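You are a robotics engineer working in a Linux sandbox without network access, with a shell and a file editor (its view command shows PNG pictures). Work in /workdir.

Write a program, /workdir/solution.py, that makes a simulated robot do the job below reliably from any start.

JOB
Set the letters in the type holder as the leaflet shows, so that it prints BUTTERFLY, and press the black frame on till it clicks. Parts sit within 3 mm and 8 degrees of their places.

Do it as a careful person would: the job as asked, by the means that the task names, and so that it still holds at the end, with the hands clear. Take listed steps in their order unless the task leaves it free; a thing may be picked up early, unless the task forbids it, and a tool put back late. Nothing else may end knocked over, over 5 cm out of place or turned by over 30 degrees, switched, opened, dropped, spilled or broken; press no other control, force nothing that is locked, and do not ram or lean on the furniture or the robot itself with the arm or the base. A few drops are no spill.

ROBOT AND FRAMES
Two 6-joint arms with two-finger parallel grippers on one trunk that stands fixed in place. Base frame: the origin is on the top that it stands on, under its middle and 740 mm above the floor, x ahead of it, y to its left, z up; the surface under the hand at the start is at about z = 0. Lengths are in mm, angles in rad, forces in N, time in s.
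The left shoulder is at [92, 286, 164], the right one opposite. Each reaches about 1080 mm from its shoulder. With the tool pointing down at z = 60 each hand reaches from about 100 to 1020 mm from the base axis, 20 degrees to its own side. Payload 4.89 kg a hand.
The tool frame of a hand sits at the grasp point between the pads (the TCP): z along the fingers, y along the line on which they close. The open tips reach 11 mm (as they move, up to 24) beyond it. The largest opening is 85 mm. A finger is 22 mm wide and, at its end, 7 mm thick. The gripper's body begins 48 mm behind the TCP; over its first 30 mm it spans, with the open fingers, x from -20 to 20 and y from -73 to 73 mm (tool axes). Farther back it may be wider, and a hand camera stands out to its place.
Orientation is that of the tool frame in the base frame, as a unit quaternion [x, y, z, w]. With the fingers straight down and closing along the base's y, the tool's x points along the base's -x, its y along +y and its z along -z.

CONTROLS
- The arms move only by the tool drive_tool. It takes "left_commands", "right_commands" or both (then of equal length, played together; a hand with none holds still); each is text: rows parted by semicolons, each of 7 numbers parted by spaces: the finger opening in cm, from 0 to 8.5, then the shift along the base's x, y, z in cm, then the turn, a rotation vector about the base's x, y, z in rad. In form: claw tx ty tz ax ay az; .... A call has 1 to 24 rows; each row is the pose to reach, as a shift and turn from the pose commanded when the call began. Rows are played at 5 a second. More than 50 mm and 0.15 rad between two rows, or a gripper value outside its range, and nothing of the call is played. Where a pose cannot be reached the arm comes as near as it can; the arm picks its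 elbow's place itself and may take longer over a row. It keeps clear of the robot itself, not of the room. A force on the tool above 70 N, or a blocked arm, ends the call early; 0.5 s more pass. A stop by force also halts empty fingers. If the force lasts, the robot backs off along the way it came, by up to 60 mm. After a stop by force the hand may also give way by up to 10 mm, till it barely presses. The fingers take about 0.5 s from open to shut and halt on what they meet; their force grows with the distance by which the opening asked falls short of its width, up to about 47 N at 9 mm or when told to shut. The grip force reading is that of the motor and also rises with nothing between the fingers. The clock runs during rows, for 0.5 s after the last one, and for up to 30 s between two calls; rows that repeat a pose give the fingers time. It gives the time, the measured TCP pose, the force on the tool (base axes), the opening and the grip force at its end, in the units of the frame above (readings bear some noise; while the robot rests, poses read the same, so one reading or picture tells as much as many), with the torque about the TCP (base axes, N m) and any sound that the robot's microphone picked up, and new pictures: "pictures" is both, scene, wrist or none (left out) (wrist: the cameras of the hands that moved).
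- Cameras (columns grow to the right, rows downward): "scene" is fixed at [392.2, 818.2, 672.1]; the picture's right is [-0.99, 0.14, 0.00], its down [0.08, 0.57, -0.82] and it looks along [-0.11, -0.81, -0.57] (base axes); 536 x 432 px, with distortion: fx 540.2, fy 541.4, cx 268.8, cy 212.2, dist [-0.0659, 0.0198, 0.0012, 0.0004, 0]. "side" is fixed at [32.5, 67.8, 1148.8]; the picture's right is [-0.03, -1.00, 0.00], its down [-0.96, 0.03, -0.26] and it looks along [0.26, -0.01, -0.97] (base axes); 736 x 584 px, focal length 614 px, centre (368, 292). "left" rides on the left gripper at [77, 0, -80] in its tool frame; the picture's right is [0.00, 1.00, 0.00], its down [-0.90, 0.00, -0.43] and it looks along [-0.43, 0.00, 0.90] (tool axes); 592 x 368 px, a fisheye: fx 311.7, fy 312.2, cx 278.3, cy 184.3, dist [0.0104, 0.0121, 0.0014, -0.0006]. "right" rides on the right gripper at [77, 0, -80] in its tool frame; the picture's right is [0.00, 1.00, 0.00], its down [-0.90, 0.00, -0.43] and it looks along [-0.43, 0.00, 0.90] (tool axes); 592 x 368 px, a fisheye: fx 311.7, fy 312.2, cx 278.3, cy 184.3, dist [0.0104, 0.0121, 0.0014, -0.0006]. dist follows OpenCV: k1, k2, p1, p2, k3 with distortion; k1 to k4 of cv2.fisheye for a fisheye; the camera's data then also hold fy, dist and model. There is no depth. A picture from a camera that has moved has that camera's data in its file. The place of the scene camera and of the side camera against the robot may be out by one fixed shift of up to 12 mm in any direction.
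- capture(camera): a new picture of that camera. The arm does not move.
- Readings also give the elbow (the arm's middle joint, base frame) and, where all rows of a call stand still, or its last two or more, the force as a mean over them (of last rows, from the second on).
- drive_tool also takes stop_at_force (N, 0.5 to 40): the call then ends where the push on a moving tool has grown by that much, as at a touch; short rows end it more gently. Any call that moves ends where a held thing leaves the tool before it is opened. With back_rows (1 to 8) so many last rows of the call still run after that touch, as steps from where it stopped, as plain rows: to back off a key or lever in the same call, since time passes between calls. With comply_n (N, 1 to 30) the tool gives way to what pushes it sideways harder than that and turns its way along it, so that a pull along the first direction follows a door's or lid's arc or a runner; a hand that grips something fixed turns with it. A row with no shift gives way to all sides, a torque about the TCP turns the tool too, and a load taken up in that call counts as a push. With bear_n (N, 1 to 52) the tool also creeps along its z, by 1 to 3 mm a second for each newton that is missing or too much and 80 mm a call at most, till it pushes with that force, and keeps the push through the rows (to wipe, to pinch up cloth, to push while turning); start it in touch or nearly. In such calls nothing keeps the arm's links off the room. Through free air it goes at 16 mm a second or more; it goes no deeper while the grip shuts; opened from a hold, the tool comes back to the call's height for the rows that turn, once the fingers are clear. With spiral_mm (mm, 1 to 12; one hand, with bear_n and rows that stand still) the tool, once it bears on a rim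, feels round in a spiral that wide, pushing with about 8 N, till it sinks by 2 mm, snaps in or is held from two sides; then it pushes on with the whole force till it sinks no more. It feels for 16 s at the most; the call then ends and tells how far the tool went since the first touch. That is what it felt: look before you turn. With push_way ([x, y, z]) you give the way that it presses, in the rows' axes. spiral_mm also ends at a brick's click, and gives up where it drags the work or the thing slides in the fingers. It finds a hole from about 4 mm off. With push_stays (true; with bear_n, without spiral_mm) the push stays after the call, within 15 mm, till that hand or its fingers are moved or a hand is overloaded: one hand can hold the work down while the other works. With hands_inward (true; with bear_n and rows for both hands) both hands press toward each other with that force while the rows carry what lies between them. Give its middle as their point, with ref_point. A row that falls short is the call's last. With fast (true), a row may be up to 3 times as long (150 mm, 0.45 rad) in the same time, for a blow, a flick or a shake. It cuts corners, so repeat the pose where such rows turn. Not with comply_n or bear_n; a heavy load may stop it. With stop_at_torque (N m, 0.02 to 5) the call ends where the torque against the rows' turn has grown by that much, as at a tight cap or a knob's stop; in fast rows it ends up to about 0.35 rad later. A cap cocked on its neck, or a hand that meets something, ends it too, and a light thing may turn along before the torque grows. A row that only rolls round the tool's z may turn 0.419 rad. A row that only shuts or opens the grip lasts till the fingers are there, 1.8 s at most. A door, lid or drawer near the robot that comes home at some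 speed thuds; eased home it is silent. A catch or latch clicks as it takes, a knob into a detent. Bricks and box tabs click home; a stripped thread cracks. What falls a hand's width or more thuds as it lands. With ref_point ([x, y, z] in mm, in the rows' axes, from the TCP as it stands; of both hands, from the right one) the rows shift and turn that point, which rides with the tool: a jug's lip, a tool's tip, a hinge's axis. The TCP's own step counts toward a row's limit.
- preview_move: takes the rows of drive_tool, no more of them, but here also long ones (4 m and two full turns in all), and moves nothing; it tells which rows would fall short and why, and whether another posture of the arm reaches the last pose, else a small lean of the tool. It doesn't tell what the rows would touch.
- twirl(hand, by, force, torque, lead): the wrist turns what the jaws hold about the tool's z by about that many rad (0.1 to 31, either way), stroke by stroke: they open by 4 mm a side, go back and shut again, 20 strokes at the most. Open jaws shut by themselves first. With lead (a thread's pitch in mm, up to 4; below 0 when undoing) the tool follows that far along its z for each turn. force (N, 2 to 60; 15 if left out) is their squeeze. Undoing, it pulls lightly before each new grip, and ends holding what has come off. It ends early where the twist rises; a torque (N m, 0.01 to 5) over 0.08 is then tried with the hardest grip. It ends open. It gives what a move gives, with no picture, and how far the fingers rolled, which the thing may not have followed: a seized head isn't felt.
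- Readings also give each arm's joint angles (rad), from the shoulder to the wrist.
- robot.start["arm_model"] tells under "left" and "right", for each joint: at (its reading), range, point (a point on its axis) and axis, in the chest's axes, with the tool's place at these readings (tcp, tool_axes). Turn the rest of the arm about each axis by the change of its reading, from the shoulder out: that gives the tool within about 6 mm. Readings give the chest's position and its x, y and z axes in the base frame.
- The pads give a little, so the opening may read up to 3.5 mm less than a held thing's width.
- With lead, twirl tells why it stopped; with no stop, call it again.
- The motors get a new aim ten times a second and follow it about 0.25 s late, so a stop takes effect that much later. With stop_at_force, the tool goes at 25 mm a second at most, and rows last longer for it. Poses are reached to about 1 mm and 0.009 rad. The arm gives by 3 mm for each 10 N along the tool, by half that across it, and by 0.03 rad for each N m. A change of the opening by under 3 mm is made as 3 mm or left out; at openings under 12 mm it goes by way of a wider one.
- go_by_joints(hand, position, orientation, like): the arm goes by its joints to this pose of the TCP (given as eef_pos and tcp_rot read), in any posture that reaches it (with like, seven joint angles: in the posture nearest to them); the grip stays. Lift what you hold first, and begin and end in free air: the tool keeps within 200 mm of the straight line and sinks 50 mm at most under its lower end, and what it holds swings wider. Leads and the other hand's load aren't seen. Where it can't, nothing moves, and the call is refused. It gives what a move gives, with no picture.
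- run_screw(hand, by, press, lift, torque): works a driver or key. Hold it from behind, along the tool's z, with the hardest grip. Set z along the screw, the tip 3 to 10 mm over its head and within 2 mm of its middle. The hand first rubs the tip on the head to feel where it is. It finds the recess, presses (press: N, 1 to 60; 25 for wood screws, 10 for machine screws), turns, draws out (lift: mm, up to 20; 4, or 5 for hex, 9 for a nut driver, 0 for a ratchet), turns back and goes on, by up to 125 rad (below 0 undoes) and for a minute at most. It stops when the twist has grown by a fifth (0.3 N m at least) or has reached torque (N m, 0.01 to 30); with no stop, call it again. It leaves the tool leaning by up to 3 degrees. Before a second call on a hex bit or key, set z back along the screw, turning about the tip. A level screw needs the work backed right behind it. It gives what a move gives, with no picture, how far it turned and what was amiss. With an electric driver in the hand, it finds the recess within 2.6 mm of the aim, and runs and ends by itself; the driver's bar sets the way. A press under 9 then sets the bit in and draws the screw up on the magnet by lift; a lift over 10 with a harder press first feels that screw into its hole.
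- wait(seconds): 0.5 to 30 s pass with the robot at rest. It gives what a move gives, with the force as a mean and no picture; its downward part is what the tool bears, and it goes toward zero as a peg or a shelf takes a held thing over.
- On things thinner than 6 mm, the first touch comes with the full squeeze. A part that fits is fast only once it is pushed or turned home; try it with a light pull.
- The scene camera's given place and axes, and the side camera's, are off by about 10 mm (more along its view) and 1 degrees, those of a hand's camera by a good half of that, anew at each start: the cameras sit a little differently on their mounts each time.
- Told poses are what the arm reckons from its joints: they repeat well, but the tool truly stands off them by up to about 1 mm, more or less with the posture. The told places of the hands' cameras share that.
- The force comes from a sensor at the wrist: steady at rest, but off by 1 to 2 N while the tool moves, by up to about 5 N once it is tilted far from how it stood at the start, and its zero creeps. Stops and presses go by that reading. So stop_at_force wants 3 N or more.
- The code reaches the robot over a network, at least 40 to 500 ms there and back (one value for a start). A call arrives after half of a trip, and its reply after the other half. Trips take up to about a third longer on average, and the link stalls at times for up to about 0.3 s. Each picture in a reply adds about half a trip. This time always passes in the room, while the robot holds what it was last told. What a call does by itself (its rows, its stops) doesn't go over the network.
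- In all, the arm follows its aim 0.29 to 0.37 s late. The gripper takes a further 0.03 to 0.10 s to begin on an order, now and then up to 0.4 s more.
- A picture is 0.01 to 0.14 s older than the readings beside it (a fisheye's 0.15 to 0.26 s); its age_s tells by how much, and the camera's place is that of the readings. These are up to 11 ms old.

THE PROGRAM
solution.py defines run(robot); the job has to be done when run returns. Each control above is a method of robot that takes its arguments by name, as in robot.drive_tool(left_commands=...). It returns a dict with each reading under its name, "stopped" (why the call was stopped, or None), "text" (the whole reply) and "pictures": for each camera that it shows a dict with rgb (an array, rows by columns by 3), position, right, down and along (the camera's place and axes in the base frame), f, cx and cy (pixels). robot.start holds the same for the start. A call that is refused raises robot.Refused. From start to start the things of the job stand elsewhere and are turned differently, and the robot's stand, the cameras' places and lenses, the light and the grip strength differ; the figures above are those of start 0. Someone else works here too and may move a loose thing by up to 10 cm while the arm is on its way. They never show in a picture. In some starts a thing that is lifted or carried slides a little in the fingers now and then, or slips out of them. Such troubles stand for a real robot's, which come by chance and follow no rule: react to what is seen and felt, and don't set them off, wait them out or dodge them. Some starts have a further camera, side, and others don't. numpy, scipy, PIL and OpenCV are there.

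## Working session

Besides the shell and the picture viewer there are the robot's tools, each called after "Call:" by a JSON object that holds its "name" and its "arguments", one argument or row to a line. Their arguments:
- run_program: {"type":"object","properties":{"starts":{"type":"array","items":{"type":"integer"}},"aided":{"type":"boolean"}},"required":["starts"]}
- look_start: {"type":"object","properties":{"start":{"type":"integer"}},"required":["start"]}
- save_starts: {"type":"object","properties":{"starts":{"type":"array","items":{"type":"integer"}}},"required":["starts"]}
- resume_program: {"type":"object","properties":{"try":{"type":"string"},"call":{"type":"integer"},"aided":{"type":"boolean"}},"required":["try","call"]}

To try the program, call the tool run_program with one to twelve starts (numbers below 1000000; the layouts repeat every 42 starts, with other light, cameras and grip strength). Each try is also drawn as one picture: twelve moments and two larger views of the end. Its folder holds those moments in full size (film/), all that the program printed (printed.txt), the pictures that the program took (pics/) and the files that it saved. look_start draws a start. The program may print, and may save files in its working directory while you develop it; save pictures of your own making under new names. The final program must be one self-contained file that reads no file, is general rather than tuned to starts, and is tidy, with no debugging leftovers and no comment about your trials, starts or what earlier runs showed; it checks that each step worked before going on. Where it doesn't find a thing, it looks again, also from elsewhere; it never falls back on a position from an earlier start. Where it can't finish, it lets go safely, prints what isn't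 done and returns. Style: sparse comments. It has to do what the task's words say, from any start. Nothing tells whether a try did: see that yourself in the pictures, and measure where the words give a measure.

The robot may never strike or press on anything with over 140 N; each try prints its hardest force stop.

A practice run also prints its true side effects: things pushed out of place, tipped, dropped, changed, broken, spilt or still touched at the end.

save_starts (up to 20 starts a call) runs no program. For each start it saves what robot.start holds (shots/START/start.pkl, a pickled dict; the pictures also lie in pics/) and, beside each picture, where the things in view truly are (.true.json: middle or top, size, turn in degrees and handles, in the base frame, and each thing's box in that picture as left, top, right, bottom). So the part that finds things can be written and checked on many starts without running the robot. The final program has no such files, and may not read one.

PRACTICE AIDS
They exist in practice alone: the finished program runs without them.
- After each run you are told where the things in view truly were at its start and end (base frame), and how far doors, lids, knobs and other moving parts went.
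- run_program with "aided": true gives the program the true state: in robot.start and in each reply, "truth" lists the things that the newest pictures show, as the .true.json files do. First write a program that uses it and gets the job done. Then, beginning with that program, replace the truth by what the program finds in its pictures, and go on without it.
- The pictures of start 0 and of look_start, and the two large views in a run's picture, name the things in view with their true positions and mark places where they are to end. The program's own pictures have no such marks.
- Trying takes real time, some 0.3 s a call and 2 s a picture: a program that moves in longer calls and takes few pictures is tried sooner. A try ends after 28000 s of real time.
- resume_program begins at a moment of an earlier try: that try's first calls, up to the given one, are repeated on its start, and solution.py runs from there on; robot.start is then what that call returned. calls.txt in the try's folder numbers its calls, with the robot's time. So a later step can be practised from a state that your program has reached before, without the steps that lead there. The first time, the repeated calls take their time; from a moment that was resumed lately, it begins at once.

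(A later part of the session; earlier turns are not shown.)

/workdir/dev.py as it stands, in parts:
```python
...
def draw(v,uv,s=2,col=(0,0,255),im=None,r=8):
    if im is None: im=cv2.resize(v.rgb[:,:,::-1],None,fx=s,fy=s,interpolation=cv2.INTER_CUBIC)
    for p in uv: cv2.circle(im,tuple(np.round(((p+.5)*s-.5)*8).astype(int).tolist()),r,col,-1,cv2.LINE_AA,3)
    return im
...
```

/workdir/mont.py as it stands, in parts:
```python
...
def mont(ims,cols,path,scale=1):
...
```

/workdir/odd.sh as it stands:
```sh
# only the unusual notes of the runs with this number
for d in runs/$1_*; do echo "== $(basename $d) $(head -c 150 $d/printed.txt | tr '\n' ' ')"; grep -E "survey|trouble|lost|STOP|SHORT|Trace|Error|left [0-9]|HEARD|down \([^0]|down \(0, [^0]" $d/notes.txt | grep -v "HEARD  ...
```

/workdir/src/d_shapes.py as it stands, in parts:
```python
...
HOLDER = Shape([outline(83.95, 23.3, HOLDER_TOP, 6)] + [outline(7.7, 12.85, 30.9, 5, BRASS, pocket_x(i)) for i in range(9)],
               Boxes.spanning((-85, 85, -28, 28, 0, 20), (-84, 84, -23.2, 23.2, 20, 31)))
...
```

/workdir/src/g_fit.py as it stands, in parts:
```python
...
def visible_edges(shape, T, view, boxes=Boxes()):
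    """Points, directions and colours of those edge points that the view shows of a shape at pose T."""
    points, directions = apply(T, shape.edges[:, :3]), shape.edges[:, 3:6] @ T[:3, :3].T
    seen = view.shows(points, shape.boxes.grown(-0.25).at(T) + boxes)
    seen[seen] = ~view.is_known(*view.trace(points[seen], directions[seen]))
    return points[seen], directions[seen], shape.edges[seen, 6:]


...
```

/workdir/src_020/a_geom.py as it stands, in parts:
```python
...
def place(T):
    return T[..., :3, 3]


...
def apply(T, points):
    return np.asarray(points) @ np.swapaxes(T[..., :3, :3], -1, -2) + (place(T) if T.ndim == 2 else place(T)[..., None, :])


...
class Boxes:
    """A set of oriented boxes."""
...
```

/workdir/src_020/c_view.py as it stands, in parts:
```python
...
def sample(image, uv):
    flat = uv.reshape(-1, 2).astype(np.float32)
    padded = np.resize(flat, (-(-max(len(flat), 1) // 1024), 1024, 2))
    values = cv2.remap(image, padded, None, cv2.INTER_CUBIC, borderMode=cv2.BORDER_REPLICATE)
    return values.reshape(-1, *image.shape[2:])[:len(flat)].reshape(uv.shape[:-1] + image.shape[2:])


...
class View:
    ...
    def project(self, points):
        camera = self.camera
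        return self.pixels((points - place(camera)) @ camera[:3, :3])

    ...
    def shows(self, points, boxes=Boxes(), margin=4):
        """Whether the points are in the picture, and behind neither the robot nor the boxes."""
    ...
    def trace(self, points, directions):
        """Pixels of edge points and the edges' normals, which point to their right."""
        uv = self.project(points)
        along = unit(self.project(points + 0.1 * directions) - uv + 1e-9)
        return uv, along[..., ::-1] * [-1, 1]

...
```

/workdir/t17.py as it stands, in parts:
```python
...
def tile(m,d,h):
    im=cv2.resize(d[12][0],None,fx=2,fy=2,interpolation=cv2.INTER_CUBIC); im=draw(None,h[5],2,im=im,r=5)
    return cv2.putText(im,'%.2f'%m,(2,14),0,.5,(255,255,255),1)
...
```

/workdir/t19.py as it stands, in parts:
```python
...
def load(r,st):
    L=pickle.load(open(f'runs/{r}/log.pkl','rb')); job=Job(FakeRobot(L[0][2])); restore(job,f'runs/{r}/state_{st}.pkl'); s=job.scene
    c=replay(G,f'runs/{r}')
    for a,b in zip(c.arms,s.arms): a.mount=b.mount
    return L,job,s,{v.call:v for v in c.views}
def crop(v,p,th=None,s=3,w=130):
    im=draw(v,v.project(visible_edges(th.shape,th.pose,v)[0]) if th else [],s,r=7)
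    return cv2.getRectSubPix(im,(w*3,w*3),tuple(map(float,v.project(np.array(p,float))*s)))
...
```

Call:
{"name": "run_program", "arguments": {
  "starts": [111,145,130,135,136,139]
}}

```text
start 111: the program ran to its end; ended at 522 s after 209 calls; force stops 0; side effects: none; picture: runs/026_start111/film.png
truly, at the start (base frame, mm): letter b stamp middle [383.0, 291.0, 15.0], turned 2.0 degrees; letter u stamp middle [215.0, -335.0, 23.0], turned -25.0 degrees; letter t stamp middle [89.0, 121.0, 15.0], turned -169.0 degrees; letter t stamp middle [327.0, -199.0, 7.0], turned 45.0 degrees; letter e stamp middle [478.0, 139.0, 23.0], turned -21.0 degrees; letter r stamp middle [234.0, 178.0, 23.0], turned -29.0 degrees; letter f stamp middle [233.0, -301.0, 23.0], turned 64.0 degrees; letter l stamp middle [214.0, 139.0, 15.0], turned -169.0 degrees; letter y stamp middle [375.0, 52.0, 23.0], turned -109.0 degrees; clamp frame middle [403.0, -377.0, 21.0], turned -101.0 degrees; stamp leaflet middle [622.0, -31.0, 133.0], turned -89.0 degrees; letter v stamp middle [322.0, -299.0, 23.0], turned -96.0 degrees; floral fabric middle [387.0, 430.0, 24.0], its own corners [[320.0, 520.0, 5.0], [261.0, 424.0, 0.0], [400.0, 341.0, 26.0], [510.0, 343.0, 1.0]], 23% lying open; type holder middle [317.0, -97.0, 16.0], turned -90.0 degrees; letter a stamp middle [357.0, 228.0, 23.0], turned -90.0 degrees; type board middle [325.0, -361.0, 9.0], turned -101.0 degrees
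truly, at the end (base frame, mm): letter b stamp middle [316.0, -165.0, 37.0], turned -90.0 degrees; letter u stamp middle [316.0, -148.0, 37.0], turned -91.0 degrees; letter t stamp middle [316.0, -131.0, 37.0], turned -90.0 degrees; letter t stamp middle [316.0, -113.0, 37.0], turned -90.0 degrees; letter e stamp middle [316.0, -96.0, 37.0], turned -90.0 degrees; letter r stamp middle [316.0, -79.0, 37.0], turned -91.0 degrees; letter f stamp middle [317.0, -62.0, 37.0], turned -90.0 degrees; letter l stamp middle [317.0, -45.0, 37.0], turned -90.0 degrees; letter y stamp middle [317.0, -27.0, 37.0], turned -91.0 degrees; clamp frame middle [317.0, -96.0, 36.0], turned -91.0 degrees; type holder middle [317.0, -96.0, 16.0], turned -90.0 degrees; letter p stamp middle [357.0, 88.0, 23.0], turned -83.0 degrees; letter v stamp middle [322.0, -299.0, 23.0], turned -96.0 degrees; stamp leaflet middle [622.0, -31.0, 133.0], turned -89.0 degrees; letter board middle [357.0, 158.0, 4.0], turned -90.0 degrees; type board middle [325.0, -361.0, 9.0], turned -101.0 degrees
BUTTERFLY is set, and the frame has clicked on.
calls 210 real 652 cpu 81

start 145: the program ran to its end; ended at 662 s after 253 calls; force stops 0; side effects: none; picture: runs/026_start145/film.png
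truly, at the start (base frame, mm): letter b stamp middle [422.0, 111.0, 23.0], turned 31.0 degrees; letter u stamp middle [212.0, -337.0, 18.0], turned -63.0 degrees; letter t stamp middle [204.0, 106.0, 15.0], turned -30.0 degrees; letter t stamp middle [333.0, -443.0, 23.0], turned 82.0 degrees; letter e stamp middle [511.0, 303.0, 7.0], turned 98.0 degrees; letter r stamp middle [254.0, 166.0, 23.0], turned 21.0 degrees; letter f stamp middle [209.0, -299.0, 7.0], turned 168.0 degrees; letter l stamp middle [284.0, 233.0, 23.0], turned -85.0 degrees; letter y stamp middle [514.0, 78.0, 7.0], turned -127.0 degrees; clamp frame middle [439.0, -377.0, 21.0], turned -90.0 degrees; letter a stamp middle [364.0, 235.0, 23.0], turned -89.0 degrees; stamp leaflet middle [627.0, -97.0, 133.0], turned -90.0 degrees; letter board middle [366.0, 165.0, 4.0], turned -89.0 degrees; floral fabric middle [387.0, 430.0, 24.0], its own corners [[320.0, 520.0, 5.0], [261.0, 424.0, 0.0], [400.0, 341.0, 26.0], [510.0, 343.0, 1.0]], 23% lying open; letter p stamp middle [367.0, 95.0, 23.0], turned -82.0 degrees; letter v stamp middle [344.0, -317.0, 23.0], turned -85.0 degrees
truly, at the end (base frame, mm): letter b stamp middle [318.0, -167.0, 37.0], turned -90.0 degrees; letter u stamp middle [318.0, -149.0, 37.0], turned -90.0 degrees; letter t stamp middle [318.0, -132.0, 37.0], turned -90.0 degrees; letter t stamp middle [318.0, -114.0, 37.0], turned -90.0 degrees; letter e stamp middle [318.0, -97.0, 37.0], turned -90.0 degrees; letter r stamp middle [318.0, -80.0, 37.0], turned -90.0 degrees; letter f stamp middle [318.0, -63.0, 37.0], turned -90.0 degrees; letter l stamp middle [318.0, -46.0, 37.0], turned -90.0 degrees; letter y stamp middle [318.0, -29.0, 37.0], turned -90.0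 degrees; clamp frame middle [318.0, -97.0, 36.0], turned -90.0 degrees; type holder middle [318.0, -97.0, 16.0], turned -90.0 degrees; letter p stamp middle [367.0, 95.0, 23.0], turned -82.0 degrees; letter v stamp middle [344.0, -317.0, 23.0], turned -85.0 degrees; stamp leaflet middle [628.0, -97.0, 133.0], turned -90.0 degrees; letter board middle [366.0, 165.0, 4.0], turned -89.0 degrees; type board middle [360.0, -377.0, 9.0], turned -90.0 degrees
BUTTERFLY is set, and the frame has clicked on.
calls 254 real 808 cpu 94

start 130: the program ran to its end; ended at 608 s after 233 calls; force stops 0; side effects: none; picture: runs/026_start130/film.png
truly, at the start (base frame, mm): letter b stamp middle [434.0, 280.0, 23.0], turned 152.0 degrees; letter u stamp middle [148.0, -242.0, 15.0], turned -117.0 degrees; letter t stamp middle [235.0, 316.0, 23.0], turned -71.0 degrees; letter t stamp middle [288.0, -264.0, 23.0], turned 86.0 degrees; letter e stamp middle [254.0, 390.0, 23.0], turned 145.0 degrees; letter r stamp middle [154.0, 223.0, 7.0], turned -179.0 degrees; letter f stamp middle [215.0, -195.0, 23.0], turned 16.0 degrees; letter l stamp middle [138.0, 183.0, 7.0], turned 45.0 degrees; letter y stamp middle [336.0, 124.0, 15.0], turned 113.0 degrees; clamp frame middle [411.0, -267.0, 21.0], turned -89.0 degrees; floral fabric middle [337.0, 530.0, 24.0], its own corners [[270.0, 620.0, 5.0], [211.0, 524.0, 0.0], [350.0, 441.0, 26.0], [460.0, 443.0, 1.0]], 23% lying open; stamp leaflet middle [578.0, 7.0, 133.0], turned -90.0 degrees; type holder middle [267.0, 3.0, 16.0], turned -90.0 degrees; letter p stamp middle [306.0, 197.0, 23.0], turned -87.0 degrees; letter a stamp middle [316.0, 337.0, 23.0], turned -94.0 degrees; letter v stamp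 middle [315.0, -208.0, 23.0], turned -84.0 degrees
truly, at the end (base frame, mm): letter b stamp middle [267.0, -65.0, 37.0], turned -90.0 degrees; letter u stamp middle [267.0, -48.0, 37.0], turned -90.0 degrees; letter t stamp middle [267.0, -13.0, 37.0], turned -91.0 degrees; letter t stamp middle [267.0, -30.0, 37.0], turned -90.0 degrees; letter e stamp middle [268.0, 4.0, 37.0], turned -90.0 degrees; letter r stamp middle [267.0, 21.0, 37.0], turned -89.0 degrees; letter f stamp middle [268.0, 38.0, 37.0], turned -90.0 degrees; letter l stamp middle [267.0, 56.0, 37.0], turned -90.0 degrees; letter y stamp middle [267.0, 73.0, 37.0], turned -90.0 degrees; clamp frame middle [267.0, 4.0, 36.0], turned -90.0 degrees; type holder middle [267.0, 4.0, 16.0], turned -90.0 degrees; letter p stamp middle [306.0, 197.0, 23.0], turned -87.0 degrees; letter v stamp middle [315.0, -208.0, 23.0], turned -84.0 degrees; stamp leaflet middle [578.0, 7.0, 133.0], turned -90.0 degrees; letter board middle [311.0, 267.0, 4.0], turned -94.0 degrees; type board middle [331.0, -268.0, 9.0], turned -89.0 degrees
BUTTERFLY is set, and the frame has clicked on.
calls 234 real 743 cpu 79

start 135: the program ran to its end; ended at 634 s after 240 calls; force stops 0; side effects: none; picture: runs/026_start135/film.png
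truly, at the start (base frame, mm): letter b stamp middle [298.0, 234.0, 23.0], turned 44.0 degrees; letter u stamp middle [269.0, -463.0, 23.0], turned 21.0 degrees; letter t stamp middle [282.0, 276.0, 23.0], turned -21.0 degrees; letter t stamp middle [507.0, -416.0, 7.0], turned 4.0 degrees; letter e stamp middle [481.0, 252.0, 23.0], turned -155.0 degrees; letter r stamp middle [162.0, 64.0, 15.0], turned 173.0 degrees; letter f stamp middle [161.0, -304.0, 15.0], turned 70.0 degrees; letter l stamp middle [208.0, 92.0, 7.0], turned -42.0 degrees; letter y stamp middle [501.0, 104.0, 15.0], turned -34.0 degrees; clamp frame middle [435.0, -373.0, 21.0], turned -92.0 degrees; stamp leaflet middle [627.0, -88.0, 133.0], turned -90.0 degrees; floral fabric middle [386.0, 430.0, 24.0], its own corners [[320.0, 520.0, 5.0], [261.0, 424.0, 0.0], [400.0, 341.0, 26.0], [510.0, 343.0, 1.0]], 23% lying open; type holder middle [317.0, -97.0, 16.0], turned -90.0 degrees; letter p stamp middle [354.0, 106.0, 23.0], turned -83.0 degrees; letter a stamp middle [353.0, 246.0, 23.0], turned -90.0 degrees; letter board middle [354.0, 176.0, 4.0], turned -90.0 degrees
truly, at the end (base frame, mm): letter b stamp middle [316.0, -169.0, 37.0], turned -90.0 degrees; letter u stamp middle [316.0, -151.0, 37.0], turned -90.0 degrees; letter t stamp middle [316.0, -134.0, 37.0], turned -90.0 degrees; letter t stamp middle [316.0, -116.0, 37.0], turned -90.0 degrees; letter e stamp middle [316.0, -100.0, 37.0], turned -90.0 degrees; letter r stamp middle [316.0, -82.0, 37.0], turned -91.0 degrees; letter f stamp middle [316.0, -65.0, 37.0], turned -90.0 degrees; letter l stamp middle [316.0, -48.0, 37.0], turned -90.0 degrees; letter y stamp middle [316.0, -31.0, 37.0], turned -91.0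 degrees; clamp frame middle [316.0, -99.0, 36.0], turned -90.0 degrees; type holder middle [316.0, -99.0, 16.0], turned -90.0 degrees; letter p stamp middle [354.0, 106.0, 23.0], turned -83.0 degrees; letter v stamp middle [342.0, -310.0, 23.0], turned -87.0 degrees; stamp leaflet middle [627.0, -88.0, 133.0], turned -90.0 degrees; type board middle [355.0, -371.0, 9.0], turned -92.0 degrees; letter board middle [354.0, 176.0, 4.0], turned -90.0 degrees
BUTTERFLY is set, and the frame has clicked on.
calls 241 real 765 cpu 92

start 136: the program ran to its end; ended at 1461 s after 695 calls; force stops 0; side effects: none; picture: runs/026_start136/film.png
truly, at the start (base frame, mm): letter b stamp middle [423.0, 392.0, 23.0], turned -32.0 degrees; letter u stamp middle [276.0, -320.0, 23.0], turned -58.0 degrees; letter t stamp middle [218.0, 358.0, 7.0], turned 3.0 degrees; letter t stamp middle [504.0, -134.0, 7.0], turned 25.0 degrees; letter e stamp middle [391.0, 314.0, 23.0], turned 2.0 degrees; letter r stamp middle [144.0, 142.0, 15.0], turned -89.0 degrees; letter f stamp middle [205.0, -205.0, 7.0], turned -103.0 degrees; letter l stamp middle [94.0, 198.0, 15.0], turned 166.0 degrees; letter y stamp middle [339.0, 138.0, 7.0], turned 35.0 degrees; clamp frame middle [441.0, -222.0, 21.0], turned -86.0 degrees; floral fabric middle [387.0, 530.0, 24.0], its own corners [[320.0, 620.0, 5.0], [261.0, 524.0, 0.0], [400.0, 441.0, 26.0], [510.0, 443.0, 1.0]], 23% lying open; letter a stamp middle [376.0, 351.0, 23.0], turned -98.0 degrees; type holder middle [317.0, 3.0, 16.0], turned -90.0 degrees; stamp leaflet middle [629.0, -2.0, 133.0], turned -89.0 degrees; letter p stamp middle [357.0, 213.0, 23.0], turned -91.0 degrees; letter board middle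 [366.0, 282.0, 4.0], turned -98.0 degrees
truly, at the end (base frame, mm): letter b stamp middle [317.0, -66.0, 37.0], turned -90.0 degrees; letter u stamp middle [317.0, -49.0, 37.0], turned -90.0 degrees; letter t stamp middle [317.0, -15.0, 37.0], turned -90.0 degrees; letter t stamp middle [317.0, -32.0, 37.0], turned -90.0 degrees; letter e stamp middle [317.0, 3.0, 37.0], turned -90.0 degrees; letter r stamp middle [317.0, 20.0, 37.0], turned -90.0 degrees; letter f stamp middle [317.0, 37.0, 37.0], turned -88.0 degrees; letter l stamp middle [317.0, 54.0, 37.0], turned -90.0 degrees; letter y stamp middle [449.0, 260.0, 23.0], turned -120.0 degrees; clamp frame middle [441.0, -222.0, 21.0], turned -86.0 degrees; letter p stamp middle [357.0, 213.0, 23.0], turned -91.0 degrees; letter a stamp middle [376.0, 351.0, 23.0], turned -98.0 degrees; letter board middle [367.0, 282.0, 4.0], turned -98.0 degrees; stamp leaflet middle [629.0, -2.0, 133.0], turned -89.0 degrees; floral fabric middle [387.0, 530.0, 24.0], its own corners [[320.0, 620.0, 5.0], [261.0, 524.0, 0.0], [400.0, 441.0, 26.0], [510.0, 443.0, 1.0]], 23% lying open; type holder middle [317.0, 3.0, 16.0], turned -90.0 degrees
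Not done (too many attempts): the letters Y are not set, and the frame is not on.
calls 696 real 1702 cpu 164

start 139: the program ran to its end; ended at 669 s after 242 calls; force stops 0; side effects: none; picture: runs/026_start139/film.png
truly, at the start (base frame, mm): letter b stamp middle [458.0, 142.0, 23.0], turned -61.0 degrees; letter u stamp middle [250.0, -280.0, 23.0], turned 32.0 degrees; letter t stamp middle [248.0, 218.0, 23.0], turned -105.0 degrees; letter t stamp middle [345.0, -374.0, 23.0], turned 28.0 degrees; letter e stamp middle [462.0, 374.0, 19.0], turned -155.0 degrees; letter r stamp middle [259.0, 282.0, 23.0], turned 92.0 degrees; letter f stamp middle [213.0, -192.0, 19.0], turned 115.0 degrees; letter l stamp middle [265.0, 348.0, 23.0], turned -48.0 degrees; letter y stamp middle [496.0, 270.0, 23.0], turned 21.0 degrees; clamp frame middle [448.0, -253.0, 21.0], turned -83.0 degrees; stamp leaflet middle [627.0, 3.0, 133.0], turned -90.0 degrees; letter v stamp middle [346.0, -205.0, 23.0], turned -78.0 degrees; type holder middle [317.0, 3.0, 16.0], turned -90.0 degrees; floral fabric middle [386.0, 530.0, 24.0], its own corners [[320.0, 620.0, 5.0], [261.0, 524.0, 0.0], [400.0, 441.0, 26.0], [510.0, 443.0, 1.0]], 23% lying open; type board middle [368.0, -263.0, 9.0], turned -83.0 degrees; letter p stamp middle [362.0, 178.0, 23.0], turned -90.0 degrees
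truly, at the end (base frame, mm): letter b stamp middle [317.0, -66.0, 37.0], turned -90.0 degrees; letter u stamp middle [316.0, -49.0, 37.0], turned -90.0 degrees; letter t stamp middle [316.0, -15.0, 37.0], turned -90.0 degrees; letter t stamp middle [316.0, -32.0, 37.0], turned -90.0 degrees; letter e stamp middle [316.0, 3.0, 37.0], turned -90.0 degrees; letter r stamp middle [316.0, 20.0, 37.0], turned -90.0 degrees; letter f stamp middle [316.0, 37.0, 37.0], turned -90.0 degrees; letter l stamp middle [316.0, 54.0, 37.0], turned -89.0 degrees; letter y stamp middle [316.0, 72.0, 37.0], turned -90.0 degrees; clamp frame middle [316.0, 3.0, 36.0], turned -90.0 degrees; type holder middle [316.0, 3.0, 16.0], turned -90.0 degrees; letter p stamp middle [362.0, 178.0, 23.0], turned -90.0 degrees; letter v stamp middle [346.0, -205.0, 23.0], turned -78.0 degrees; letter board middle [370.0, 248.0, 4.0], turned -97.0 degrees; stamp leaflet middle [627.0, 3.0, 133.0], turned -90.0 degrees; type board middle [368.0, -263.0, 9.0], turned -83.0 degrees
BUTTERFLY is set, and the frame has clicked on.
calls 243 real 852 cpu 151
```

```bash
cd /workdir && bash odd.sh 026 110 9; grep -n "> L" runs/026_start136/notes.txt | tail -1; sed 's/  */ /g' runs/026_start136/notes.txt | awk '/sits F/{f=1} f' | cut -c1-120 | head -75
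```

```text
== 026_start111 BUTTERFLY is set, and the frame has clicked on. calls 210 real 652 cpu 81 
31 90s survey [316.77 -96.74 0.05] [ 402.66 -376.43 16.93] True YPAUVLFERTB?
79 226s trouble the grip missed
116 322s down (-0.9, 0) [-0.42 -0.11 8.51]
161 423s down (-0.9, 0) [-0.29 0.4 0.85]
208 520s STOP stopped in row 1 (right hand): the held thing left the tool; the commanded pose is now the
== 026_start130 BUTTERFLY is set, and the frame has clicked on. calls 234 real 743 cpu 79 
33 95s survey [267.01 3.09 -0.01] [ 410.96 -266.77 16.85] True TTAVYPUFBER?
86 251s down (-0.9, 0) [-0.27 0.12 8.36]
105 296s down (-0.9, 0) [-0.56 0.56 8.61]
145 394s down (-0.9, 0) [-0.24 0.15 1.22]
== 026_start135 BUTTERFLY is set, and the frame has clicked on. calls 241 real 765 cpu 92 
31 91s survey [316.98 -97.07 -0.03] [ 434.81 -373.34 16.77] True ATVYRPBUTEF?
37 135s STOP stopped in row 6 (right hand): the held thing left the tool; the commanded pose is now the
37 135s left 8.70
40 139s lost [303.2 119.4 119.5]
145 410s down (-0.9, 0) [-0.81 -0.35 1.91]
173 469s down (-0.9, 0) [-0.97 0. 3.68]
181 497s trouble no room for the fingers
== 026_start136 Not done (too many attempts): the letters Y are not set, and the frame is not on. calls 696 real 1702 cpu 164 
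32 94s survey [317.51 3.51 -0.07] [ 441.75 -222. 16.91] True VTARULBPFE??
231 602s down (-0.9, 0) [-0.94 0.67 9.97]
240 612s down (0, -0.9) [ 0.48 -0.81 9.98]
248 621s down (-1.5, 0.7) [-1.43 0.38 9.43]
251 625s down (1.5, -0.7) [ 1.46 -0.64 9.73]
254 628s down (-1.5, -0.7) [-1.34 -0.82 9.83]
257 632s down (1.5, 0.7) [1.38 0.66 9.63]
259 635s trouble the stamp does not go in
286 690s down (-0.9, 0) [-0.76 0.37 10.14]
== 026_start139 BUTTERFLY is set, and the frame has clicked on. calls 243 real 852 cpu 151 
33 91s survey [317.18 3.08 0.11] [ 448.06 -253.5 16.89] True PTLRVYUATBEF
74 212s trouble the grip missed
139 375s STOP stopped in row 15 (right hand): the held thing left the tool; the commanded pose is now th
139 375s left 8.80
142 379s lost [291.8 137.4 120.4]
== 026_start145 BUTTERFLY is set, and the frame has clicked on. calls 254 real 808 cpu 94 
31 89s survey [316.96 -97.03 0.03] [ 439.39 -377.06 16.89] True ATVLBTRPU???
252 661s STOP stopped in row 1 (right hand): the held thing left the tool; the commanded pose is now the
112:188 497s > L L [ 95.08 198.06  15.5 ] 0 ('right', 0.7, 'setting', 0) False
188 497s sits F 0.32 0.92 [ 0.25 0.07 0.21 -0.01 0. 0.01]
188 497s > L L [ 95.08 198.06 15.5 ] 0 ('right', 0.7, 'setting', 0) False
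192 508s seen L 0.52 0.92 [-0.14 1.15 -0. 0. 0. -0.02]
194 514s gap 17.90
198 525s holder 0.70 [ 0.05 0.57 -0.3 -0. -0. -0. ]
198 525s holder 0.70 [ 0.05 0.56 -0.31 -0. -0. -0. ]
198 525s hold [0.6 0.61] [ 0.21 1. -0.29 0.01 0. 0. ]
200 529s holder 0.61 [-0.25 0.01 0.85 0. 0. 0. ]
200 529s hold [0.55 0.53] [ 0.01 0.15 0.21 0. -0. 0. ]
202 532s down (0, 0) [ 0.12 -0.14 0.44]
204 536s holder 0.72 [ 0.27 -0.19 -0.79 -0. -0. 0. ]
204 536s sits L 0.38 0.93 [-0.11 -0.45 0.08 -0. -0.01 -0. ]
206 542s search Y Y340,138:0.90
206 542s > Y Y [340.55 138.88 7. ] 90 ('left', 0.7, np.int64(2302), 0) [450. 260. 23.5]
208 553s seen Y 0.64 0.87 [-1.18 -0.4 0.01 -0. 0. 0.01]
210 559s gap 17.90
213 567s hold [0.71 0.7 ] [-0.93 -0.15 -0.14 -0.01 0. -0. ]
215 571s put [-0.32 -0.35 -0.35]
217 574s > Y Y [449.68 259.65 23.5 ] 0 ('left', 0.7, 'setting', 0) False
219 581s seen Y 0.67 0.97 [ 0.98 -0.24 -0. -0. 0. -0.01]
221 586s gap 17.90
223 591s holder 0.34 [ 0.17 -0.66 -0.16 0. 0. 0.01]
223 591s holder 0.41 [-0.11 10.29 0.18 -0. 0. 0.01]
224 592s holder 0.36 [0.1 1.8 0.31 0. 0. 0. ]
224 592s holder 0.43 [ 0.25 -6.3 -0.28 0. -0. 0. ]
224 592s hold [0.53 0.53] [ 1.02 -0.05 -0.28 0.01 -0. -0. ]
226 596s holder 0.41 [ 0.21 0.7 0.3 -0. -0. -0. ]
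226 596s hold [0.54 0.54] [-0.05 -0.22 -0.41 0.01 -0. -0. ]
228 598s down (0, 0) [ 0.39 0.39 10.07]
231 602s down (-0.9, 0) [-0.94 0.67 9.97]
234 605s down (0.9, 0) [ 1.27 0.15 10.02]
237 608s down (0, 0.9) [0.39 0.69 9.67]
240 612s down (0, -0.9) [ 0.48 -0.81 9.98]
243 615s holder 0.45 [-0.28 0.12 0.04 0. 0. 0. ]
243 615s hold [0.57 0.57] [-0. -0.29 -0.25 0.01 -0. 0. ]
245 618s down (0, 0) [0.17 0.27 9.73]
248 621s down (-1.5, 0.7) [-1.43 0.38 9.43]
251 625s down (1.5, -0.7) [ 1.46 -0.64 9.73]
254 628s down (-1.5, -0.7) [-1.34 -0.82 9.83]
257 632s down (1.5, 0.7) [1.38 0.66 9.63]
259 635s trouble the stamp does not go in
260 638s hold [0.52 0.52] [-0.46 -0.42 -0.42 -0.01 0.01 0. ]
262 642s put [-0.58 0.02 -1.2 ]
265 648s search Y Y450,260:0.81
265 648s > Y Y [450.25 260.25 23.5 ] 0 ('left', 0.7, np.int64(81), 0) [450. 260. 23.5]
266 652s seen Y 0.56 0.98 [ 0.5 0.33 0. 0. -0. -0. ]
268 657s gap 17.90
270 661s hold [0.53 0.53] [ 0.78 -0.75 -0.28 0.01 -0.01 -0. ]
272 666s put [-0.67 -0.22 0.43]
274 668s > Y Y [449.33 259.78 23.5 ] 0 ('left', 0.7, 'setting', 0) False
275 670s seen Y 0.64 0.97 [-0.05 0.37 0. 0. 0. -0.03]
277 675s gap 17.90
279 680s holder 0.40 [ 0.05 -1.22 -0.23 0. 0. 0. ]
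279 680s holder 0.41 [ 0.12 -5.67 -0.41 0. -0. 0. ]
279 680s hold [0.62 0.62] [ 0.94 0.46 -0.05 0.03 -0. -0. ]
281 684s holder 0.40 [ 0.14 1.04 0.29 -0. -0. -0. ]
281 684s hold [0.57 0.57] [ 0.09 -0.63 -0.45 -0.02 -0. -0. ]
283 687s down (0, 0) [ 0.34 0.26 10.04]
286 690s down (-0.9, 0) [-0.76 0.37 10.14]
289 693s down (0.9, 0) [ 0.64 0.45 10.14]
292 697s down (0, 0.9) [ 0.25 1.26 10.24]
295 700s down (0, -0.9) [-0.06 -0.44 9.84]
298 703s holder 0.43 [-0.08 -0.07 -0.07 -0. -0. -0. ]
298 703s hold [0.54 0.54] [-0.1 -0.26 -0.16 0.02 0.01 0. ]
300 706s down (0, 0) [-0.38 0.25 9.71]
303 709s down (-1.5, 0.7) [-1.87 0.66 9.61]
306 713s down (1.5, -0.7) [ 0.92 -0.89 9.71]
309 716s down (-1.5, -0.7) [-1.87 -0.77 9.71]
312 719s down (1.5, 0.7) [1.43 0.51 9.81]
314 723s trouble the stamp does not go in
315 726s hold [0.55 0.55] [-0.4 -0.42 -0.38 -0.01 0. 0. ]
317 730s put [ 0.08 0.12 -1.18]
320 736s search Y Y449,260:0.93
320 736s > Y Y [449.04 260.86 23.5 ] 0 ('left', 0.7, np.int64(81), 0) [450. 260. 23.5]
321 740s seen Y 0.60 0.98 [ 0.53 0.3 0. 0. -0. 0.01]
```

```bash
cd /workdir && cat > t26.py <<'EOF'
from t19 import *
L,job,s,V=load('026_start136',7)
ims=[]
print(s.holder.pose)
hid=sum((t.boxes for t in s.seated),Boxes())
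for k in (204,223,224,226):
    v=V[k]
    ims.append(draw(v,v.project(visible_edges(HOLDER,s.holder.pose,v,hid)[0]),2,r=7)[:, 250:950])
mont(ims,2,'v/a.png')
EOF
python t26.py
```

```text
[[  0.     1.    -0.   317.49]
 [ -1.     0.    -0.     3.58]
 [ -0.     0.     1.    -0.29]
 [  0.     0.     0.     1.  ]]
```

View /workdir/v/a.png

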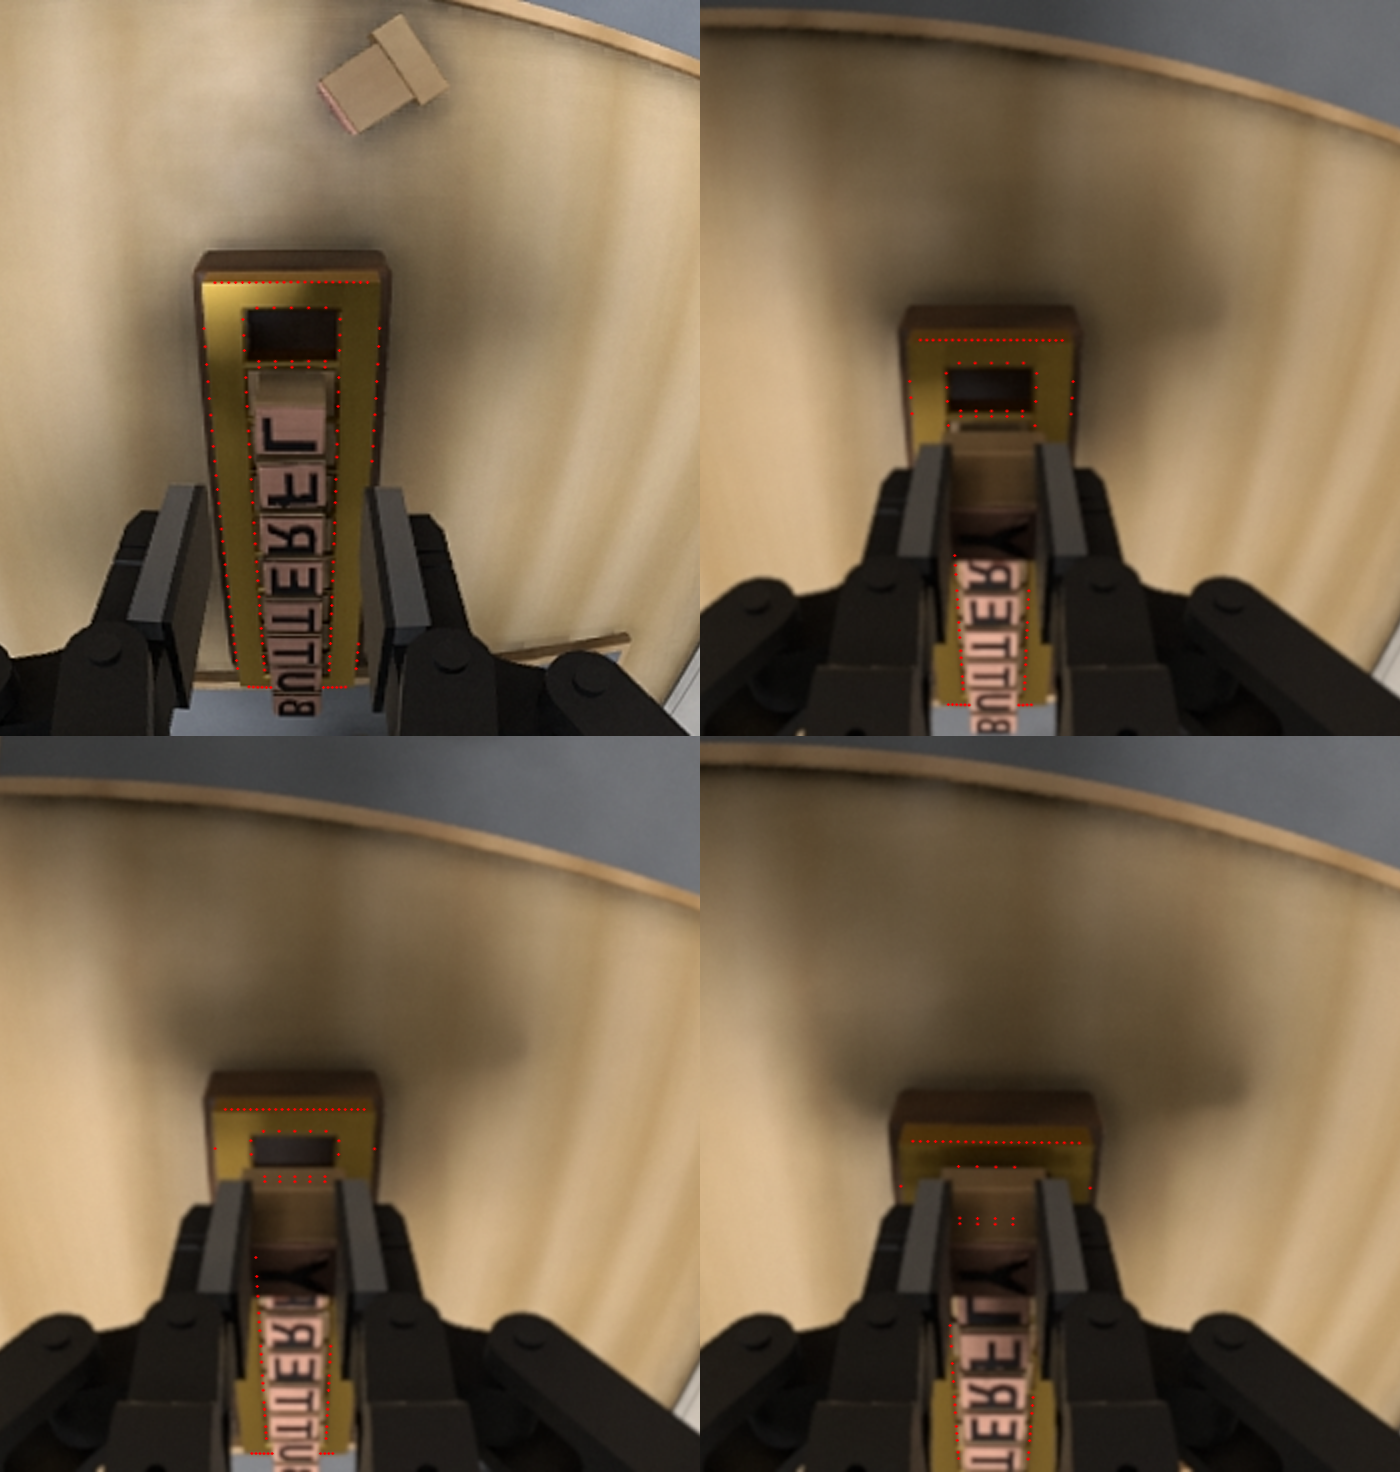

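```bash
cd /workdir && cat > t27.py <<'EOF'
from t19 import *
import itertools
xs=np.arange(78,92,0.25); ys=np.arange(19,33,0.25); zs=np.arange(-2,34,0.25)
accE=np.zeros((len(zs),len(xs))); nE=accE.copy(); accS=np.zeros((len(zs),len(ys))); nS=accS.copy()
for run in ['026_start111','026_start130','026_start135','026_start139','025_start137','025_start116']:
    L,job,s,V=load(run,'s')
    H=s.holder.pose
    for k,v in V.items():
        if k>45 or norm(v.eye-place(H))>330: continue
        eye=apply(inv(H),v.eye)
        tone=v.tone
        for sg in (1,-1):
            if sg*eye[0]>95:
                P=np.stack(np.meshgrid(zs,sg*xs,np.arange(-16,17,4.),indexing='ij'),-1)[...,[1,2,0]]
                W=apply(H,P.reshape(-1,3)); ok=v.shows(W)
                uv,n=v.trace(W,np.tile(H[:3,1],(len(W),1)))
                d=(sample(tone,uv+.5*n)-sample(tone,uv-.5*n)).reshape(len(zs),len(xs),-1,3); ok=ok.reshape(len(zs),len(xs),-1).all(-1)
                g=norm(d.mean(2),axis=-1); accE+=np.minimum(g,1.2)*ok; nE+=ok
            if sg*eye[1]>40:
                P=np.stack(np.meshgrid(zs,sg*ys,np.arange(-60,61,15.),indexing='ij'),-1)[...,[2,1,0]]
                W=apply(H,P.reshape(-1,3)); ok=v.shows(W)
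                uv,n=v.trace(W,np.tile(H[:3,0],(len(W),1)))
                d=(sample(tone,uv+.5*n)-sample(tone,uv-.5*n)).reshape(len(zs),len(ys),-1,3); ok=ok.reshape(len(zs),len(ys),-1).all(-1)
                g=norm(d.mean(2),axis=-1); accS+=np.minimum(g,1.2)*ok; nS+=ok
print(nE.max(),nS.max())
ims=[]
for a,n,ax in (accE,nE,xs),(accS,nS,ys):
    m=a/np.maximum(n,1)
    pk=(m==cv2.dilate(m,np.ones((9,9))))&(m>0.3)
    print([(float(ax[j]),float(zs[i]),round(float(m[i,j]),2)) for i,j in zip(*np.nonzero(pk))])
    ims.append(cv2.applyColorMap(cv2.resize((m[::-1]/m.max()*255).astype(np.uint8),None,fx=4,fy=4),cv2.COLORMAP_VIRIDIS))
L,job,s,V=load('026_start111','s')
v=min([v for k,v in V.items() if k<32],key=lambda v:norm(v.eye-apply(s.holder.pose,[-150,90,150])))
ims.append(cv2.resize(crop(v,apply(s.holder.pose,[-50,0,15]),None,4,190),(576,576)))
cv2.imwrite('v/a.png',np.hstack(ims))
EOF
python t27.py
```

```text
18.0 7.0
[(84.25, 0.25, 1.06), (78.25, 6.25, 0.92), (79.0, 8.25, 0.92), (87.5, 10.25, 0.98), (80.5, 11.75, 0.88), (81.5, 14.25, 0.88), (78.5, 15.75, 1.07), (90.5, 17.75, 0.91), (84.75, 22.75, 1.11), (81.75, 25.0, 1.07), (87.25, 28.75, 1.07), (78.0, 33.25, 1.1), (85.0, 33.25, 1.11)]
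[(25.5, -2.0, 1.11), (30.25, -1.0, 1.03), (27.5, 1.0, 1.2), (27.75, 1.0, 1.2), (27.0, 1.25, 1.2), (27.25, 1.25, 1.2), (27.5, 1.25, 1.2), (27.75, 1.25, 1.2), (27.0, 1.5, 1.2), (27.25, 1.5, 1.2), (27.5, 1.5, 1.2), (27.75, 1.5, 1.2), (28.0, 1.5, 1.2), (27.25, 1.75, 1.2), (27.5, 1.75, 1.2), (27.75, 1.75, 1.2), (28.0, 1.75, 1.2), (28.25, 1.75, 1.2), (27.5, 2.0, 1.2), (27.75, 2.0, 1.2), (28.0, 2.0, 1.2), (28.25, 2.0, 1.2), (27.5, 2.25, 1.2), (27.75, 2.25, 1.2), (28.0, 2.25, 1.2), (28.25, 2.25, 1.2), (28.5, 2.25, 1.2), (27.75, 2.5, 1.2), (28.0, 2.5, 1.2), (28.25, 2.5, 1.2), (28.5, 2.5, 1.2), (27.75, 2.75, 1.2), (28.0, 2.75, 1.2), (28.25, 2.75, 1.2), (28.5, 2.75, 1.2), (28.75, 2.75, 1.2), (28.0, 3.0, 1.2), (28.25, 3.0, 1.2), (28.5, 3.0, 1.2), (28.75, 3.0, 1.2), (29.0, 3.0, 1.2), (32.5, 3.0, 0.99), (28.0, 3.25, 1.2), (28.25, 3.25, 1.2), (28.5, 3.25, 1.2), (28.75, 3.25, 1.2), (29.0, 3.25, 1.2), (28.25, 3.5, 1.2), (28.5, 3.5, 1.2), (28.75, 3.5, 1.2), (29.0, 3.5, 1.2), (29.25, 3.5, 1.2), (28.5, 3.75, 1.2), (28.75, 3.75, 1.2), (29.0, 3.75, 1.2), (29.25, 3.75, 1.2), (28.5, 4.0, 1.2), (28.75, 4.0, 1.2), (29.0, 4.0, 1.2), (29.25, 4.0, 1.2), (29.5, 4.0, 1.2), (28.75, 4.25, 1.2), (29.0, 4.25, 1.2), (29.25, 4.25, 1.2), (29.5, 4.25, 1.2), (29.75, 4.25, 1.2), (28.75, 4.5, 1.2), (29.0, 4.5, 1.2), (29.25, 4.5, 1.2), (29.5, 4.5, 1.2), (29.75, 4.5, 1.2), (29.0, 4.75, 1.2), (29.25, 4.75, 1.2), (29.5, 4.75, 1.2), (29.75, 4.75, 1.2), (30.0, 4.75, 1.2), (29.0, 5.0, 1.2), (29.25, 5.0, 1.2), (29.5, 5.0, 1.2), (29.75, 5.0, 1.2), (30.0, 5.0, 1.2), (29.25, 5.25, 1.2), (29.5, 5.25, 1.2), (29.75, 5.25, 1.2), (30.0, 5.25, 1.2), (30.25, 5.25, 1.2), (29.25, 5.5, 1.2), (29.5, 5.5, 1.2), (29.75, 5.5, 1.2), (30.0, 5.5, 1.2), (30.25, 5.5, 1.2), (29.5, 5.75, 1.2), (29.75, 5.75, 1.2), (30.0, 5.75, 1.2), (30.25, 5.75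, 1.2), (30.5, 5.75, 1.2), (29.75, 6.0, 1.2), (30.0, 6.0, 1.2), (30.25, 6.0, 1.2), (30.5, 6.0, 1.2), (30.75, 6.0, 1.2), (29.75, 6.25, 1.2), (30.0, 6.25, 1.2), (30.25, 6.25, 1.2), (30.5, 6.25, 1.2), (30.75, 6.25, 1.2), (30.0, 6.5, 1.2), (30.25, 6.5, 1.2), (30.5, 6.5, 1.2), (30.75, 6.5, 1.2), (31.0, 6.5, 1.2), (30.0, 6.75, 1.2), (30.25, 6.75, 1.2), (30.5, 6.75, 1.2), (30.75, 6.75, 1.2), (31.0, 6.75, 1.2), (30.25, 7.0, 1.2), (30.5, 7.0, 1.2), (30.75, 7.0, 1.2), (31.0, 7.0, 1.2), (31.25, 7.0, 1.2), (30.25, 7.25, 1.2), (30.5, 7.25, 1.2), (30.75, 7.25, 1.2), (31.0, 7.25, 1.2), (31.25, 7.25, 1.2), (31.5, 7.25, 1.2), (30.5, 7.5, 1.2), (30.75, 7.5, 1.2), (31.0, 7.5, 1.2), (31.25, 7.5, 1.2), (31.5, 7.5, 1.2), (30.5, 7.75, 1.2), (30.75, 7.75, 1.2), (31.0, 7.75, 1.2), (31.25, 7.75, 1.2), (31.5, 7.75, 1.2), (31.75, 7.75, 1.2), (30.75, 8.0, 1.2), (31.0, 8.0, 1.2), (31.25, 8.0, 1.2), (31.5, 8.0, 1.2), (31.75, 8.0, 1.2), (31.0, 8.25, 1.2), (31.25, 8.25, 1.2), (31.5, 8.25, 1.2), (31.75, 8.25, 1.2), (32.0, 8.25, 1.2), (31.0, 8.5, 1.2), (31.25, 8.5, 1.2), (31.5, 8.5, 1.2), (31.75, 8.5, 1.2), (32.0, 8.5, 1.2), (31.25, 8.75, 1.2), (31.5, 8.75, 1.2), (31.75, 8.75, 1.2), (32.0, 8.75, 1.2), (32.25, 8.75, 1.2), (31.25, 9.0, 1.2), (31.5, 9.0, 1.2), (31.75, 9.0, 1.2), (32.0, 9.0, 1.2), (32.25, 9.0, 1.2), (32.5, 9.0, 1.2), (31.5, 9.25, 1.2), (31.75, 9.25, 1.2), (32.0, 9.25, 1.2), (32.25, 9.25, 1.2), (32.5, 9.25, 1.2), (31.75, 9.5, 1.2), (32.0, 9.5, 1.2), (32.25, 9.5, 1.2), (32.5, 9.5, 1.2), (32.75, 9.5, 1.2), (31.75, 9.75, 1.2), (32.0, 9.75, 1.2), (32.25, 9.75, 1.2), (32.5, 9.75, 1.2), (32.75, 9.75, 1.2), (19.25, 10.0, 1.1), (32.0, 10.0, 1.2), (32.25, 10.0, 1.2), (32.5, 10.0, 1.2), (32.75, 10.0, 1.2), (32.25, 10.25, 1.2), (32.5, 10.25, 1.2), (32.75, 10.25, 1.2), (32.25, 10.5, 1.2), (32.5, 10.5, 1.2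), (32.75, 10.5, 1.2), (32.5, 10.75, 1.2), (32.75, 10.75, 1.2), (32.75, 11.0, 1.2), (20.0, 11.25, 1.1), (32.75, 11.25, 1.2), (20.75, 12.5, 1.1), (22.5, 15.25, 1.1), (24.0, 17.5, 1.1), (23.0, 20.75, 1.15), (27.0, 22.0, 1.1), (24.25, 22.75, 1.15), (25.5, 24.75, 1.15), (19.0, 25.0, 1.2), (19.0, 25.25, 1.2), (19.0, 25.5, 1.2), (19.25, 25.5, 1.2), (19.0, 25.75, 1.2), (19.25, 25.75, 1.2), (19.5, 25.75, 1.2), (19.0, 26.0, 1.2), (19.25, 26.0, 1.2), (19.5, 26.0, 1.2), (19.75, 26.0, 1.2), (26.25, 26.0, 1.14), (19.0, 26.25, 1.2), (19.25, 26.25, 1.2), (19.5, 26.25, 1.2), (19.75, 26.25, 1.2), (19.0, 26.5, 1.2), (19.25, 26.5, 1.2), (19.5, 26.5, 1.2), (19.75, 26.5, 1.2), (20.0, 26.5, 1.2), (19.0, 26.75, 1.2), (19.25, 26.75, 1.2), (19.5, 26.75, 1.2), (19.75, 26.75, 1.2), (20.0, 26.75, 1.2), (20.25, 26.75, 1.2), (19.25, 27.0, 1.2), (19.5, 27.0, 1.2), (19.75, 27.0, 1.2), (20.0, 27.0, 1.2), (20.25, 27.0, 1.2), (20.5, 27.0, 1.2), (19.25, 27.25, 1.2), (19.5, 27.25, 1.2), (19.75, 27.25, 1.2), (20.0, 27.25, 1.2), (20.25, 27.25, 1.2), (20.5, 27.25, 1.2), (20.75, 27.25, 1.2), (27.0, 27.25, 1.14), (19.5, 27.5, 1.2), (19.75, 27.5, 1.2), (20.0, 27.5, 1.2), (20.25, 27.5, 1.2), (20.5, 27.5, 1.2), (20.75, 27.5, 1.2), (19.75, 27.75, 1.2), (20.0, 27.75, 1.2), (20.25, 27.75, 1.2), (20.5, 27.75, 1.2), (20.75, 27.75, 1.2), (21.0, 27.75, 1.2), (19.75, 28.0, 1.2), (20.0, 28.0, 1.2), (20.25, 28.0, 1.2), (20.5, 28.0, 1.2), (20.75, 28.0, 1.2), (21.0, 28.0, 1.2), (21.25, 28.0, 1.2), (20.0, 28.25, 1.2), (20.25, 28.25, 1.2), (20.5, 28.25, 1.2), (20.75, 28.25, 1.2), (21.0, 28.25, 1.2), (21.25, 28.25, 1.2), (21.5, 28.25, 1.2), (20.25, 28.5, 1.2), (20.5, 28.5, 1.2), (20.75, 28.5, 1.2), (21.0, 28.5, 1.2), (21.25, 28.5, 1.2), (21.5, 28.5, 1.2), (27.75, 28.5, 1.14), (20.25, 28.75, 1.2), (20.5, 28.75, 1.2), (20.75, 28.75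, 1.2), (21.0, 28.75, 1.2), (21.25, 28.75, 1.2), (21.5, 28.75, 1.2), (21.75, 28.75, 1.2), (20.5, 29.0, 1.2), (20.75, 29.0, 1.2), (21.0, 29.0, 1.2), (21.25, 29.0, 1.2), (21.5, 29.0, 1.2), (21.75, 29.0, 1.2), (22.0, 29.0, 1.2), (20.5, 29.25, 1.2), (20.75, 29.25, 1.2), (21.0, 29.25, 1.2), (21.25, 29.25, 1.2), (21.5, 29.25, 1.2), (21.75, 29.25, 1.2), (22.0, 29.25, 1.2), (22.25, 29.25, 1.2), (20.75, 29.5, 1.2), (21.0, 29.5, 1.2), (21.25, 29.5, 1.2), (21.5, 29.5, 1.2), (21.75, 29.5, 1.2), (22.0, 29.5, 1.2), (22.25, 29.5, 1.2), (21.0, 29.75, 1.2), (21.25, 29.75, 1.2), (21.5, 29.75, 1.2), (21.75, 29.75, 1.2), (22.0, 29.75, 1.2), (22.25, 29.75, 1.2), (22.5, 29.75, 1.2), (28.5, 29.75, 1.14), (21.25, 30.0, 1.2), (21.5, 30.0, 1.2), (21.75, 30.0, 1.2), (22.0, 30.0, 1.2), (22.25, 30.0, 1.2), (22.5, 30.0, 1.2), (22.75, 30.0, 1.2), (21.25, 30.25, 1.2), (21.5, 30.25, 1.2), (21.75, 30.25, 1.2), (22.0, 30.25, 1.2), (22.25, 30.25, 1.2), (22.5, 30.25, 1.2), (22.75, 30.25, 1.2), (23.0, 30.25, 1.2), (21.5, 30.5, 1.2), (21.75, 30.5, 1.2), (22.0, 30.5, 1.2), (22.25, 30.5, 1.2), (22.5, 30.5, 1.2), (22.75, 30.5, 1.2), (23.0, 30.5, 1.2), (21.75, 30.75, 1.2), (22.0, 30.75, 1.2), (22.25, 30.75, 1.2), (22.5, 30.75, 1.2), (22.75, 30.75, 1.2), (23.0, 30.75, 1.2), (23.25, 30.75, 1.2), (32.75, 30.75, 1.11), (21.75, 31.0, 1.2), (22.0, 31.0, 1.2), (22.25, 31.0, 1.2), (22.5, 31.0, 1.2), (22.75, 31.0, 1.2), (23.0, 31.0, 1.2), (23.25, 31.0, 1.2), (23.5, 31.0, 1.2), (29.25, 31.0, 1.14), (22.0, 31.25, 1.2), (22.25, 31.25, 1.2), (22.5, 31.25, 1.2), (22.75, 31.25, 1.2), (23.0, 31.25, 1.2), (23.25, 31.25, 1.2), (23.5, 31.25, 1.2), (22.25, 31.5, 1.2), (22.5, 31.5, 1.2), (22.75, 31.5, 1.2), (23.0, 31.5, 1.2), (23.25, 31.5, 1.2), (23.5, 31.5, 1.2), (23.75, 31.5, 1.2), (22.25, 31.75, 1.2), (22.5, 31.75, 1.2), (22.75, 31.75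, 1.2), (23.0, 31.75, 1.2), (23.25, 31.75, 1.2), (23.5, 31.75, 1.2), (23.75, 31.75, 1.2), (24.0, 31.75, 1.2), (22.5, 32.0, 1.2), (22.75, 32.0, 1.2), (23.0, 32.0, 1.2), (23.25, 32.0, 1.2), (23.5, 32.0, 1.2), (23.75, 32.0, 1.2), (24.0, 32.0, 1.2), (22.75, 32.25, 1.2), (23.0, 32.25, 1.2), (23.25, 32.25, 1.2), (23.5, 32.25, 1.2), (23.75, 32.25, 1.2), (24.0, 32.25, 1.2), (24.25, 32.25, 1.2), (22.75, 32.5, 1.2), (23.0, 32.5, 1.2), (23.25, 32.5, 1.2), (23.5, 32.5, 1.2), (23.75, 32.5, 1.2), (24.0, 32.5, 1.2), (24.25, 32.5, 1.2), (24.5, 32.5, 1.2), (23.0, 32.75, 1.2), (23.25, 32.75, 1.2), (23.5, 32.75, 1.2), (23.75, 32.75, 1.2), (24.0, 32.75, 1.2), (24.25, 32.75, 1.2), (24.5, 32.75, 1.2), (23.25, 33.0, 1.2), (23.5, 33.0, 1.2), (23.75, 33.0, 1.2), (24.0, 33.0, 1.2), (24.25, 33.0, 1.2), (24.5, 33.0, 1.2), (24.75, 33.0, 1.2), (23.25, 33.25, 1.2), (23.5, 33.25, 1.2), (23.75, 33.25, 1.2), (24.0, 33.25, 1.2), (24.25, 33.25, 1.2), (24.5, 33.25, 1.2), (24.75, 33.25, 1.2), (25.0, 33.25, 1.2), (23.5, 33.5, 1.2), (23.75, 33.5, 1.2), (24.0, 33.5, 1.2), (24.25, 33.5, 1.2), (24.5, 33.5, 1.2), (24.75, 33.5, 1.2), (25.0, 33.5, 1.2), (25.25, 33.5, 1.2), (23.75, 33.75, 1.2), (24.0, 33.75, 1.2), (24.25, 33.75, 1.2), (24.5, 33.75, 1.2), (24.75, 33.75, 1.2), (25.0, 33.75, 1.2), (25.25, 33.75, 1.2)]
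```

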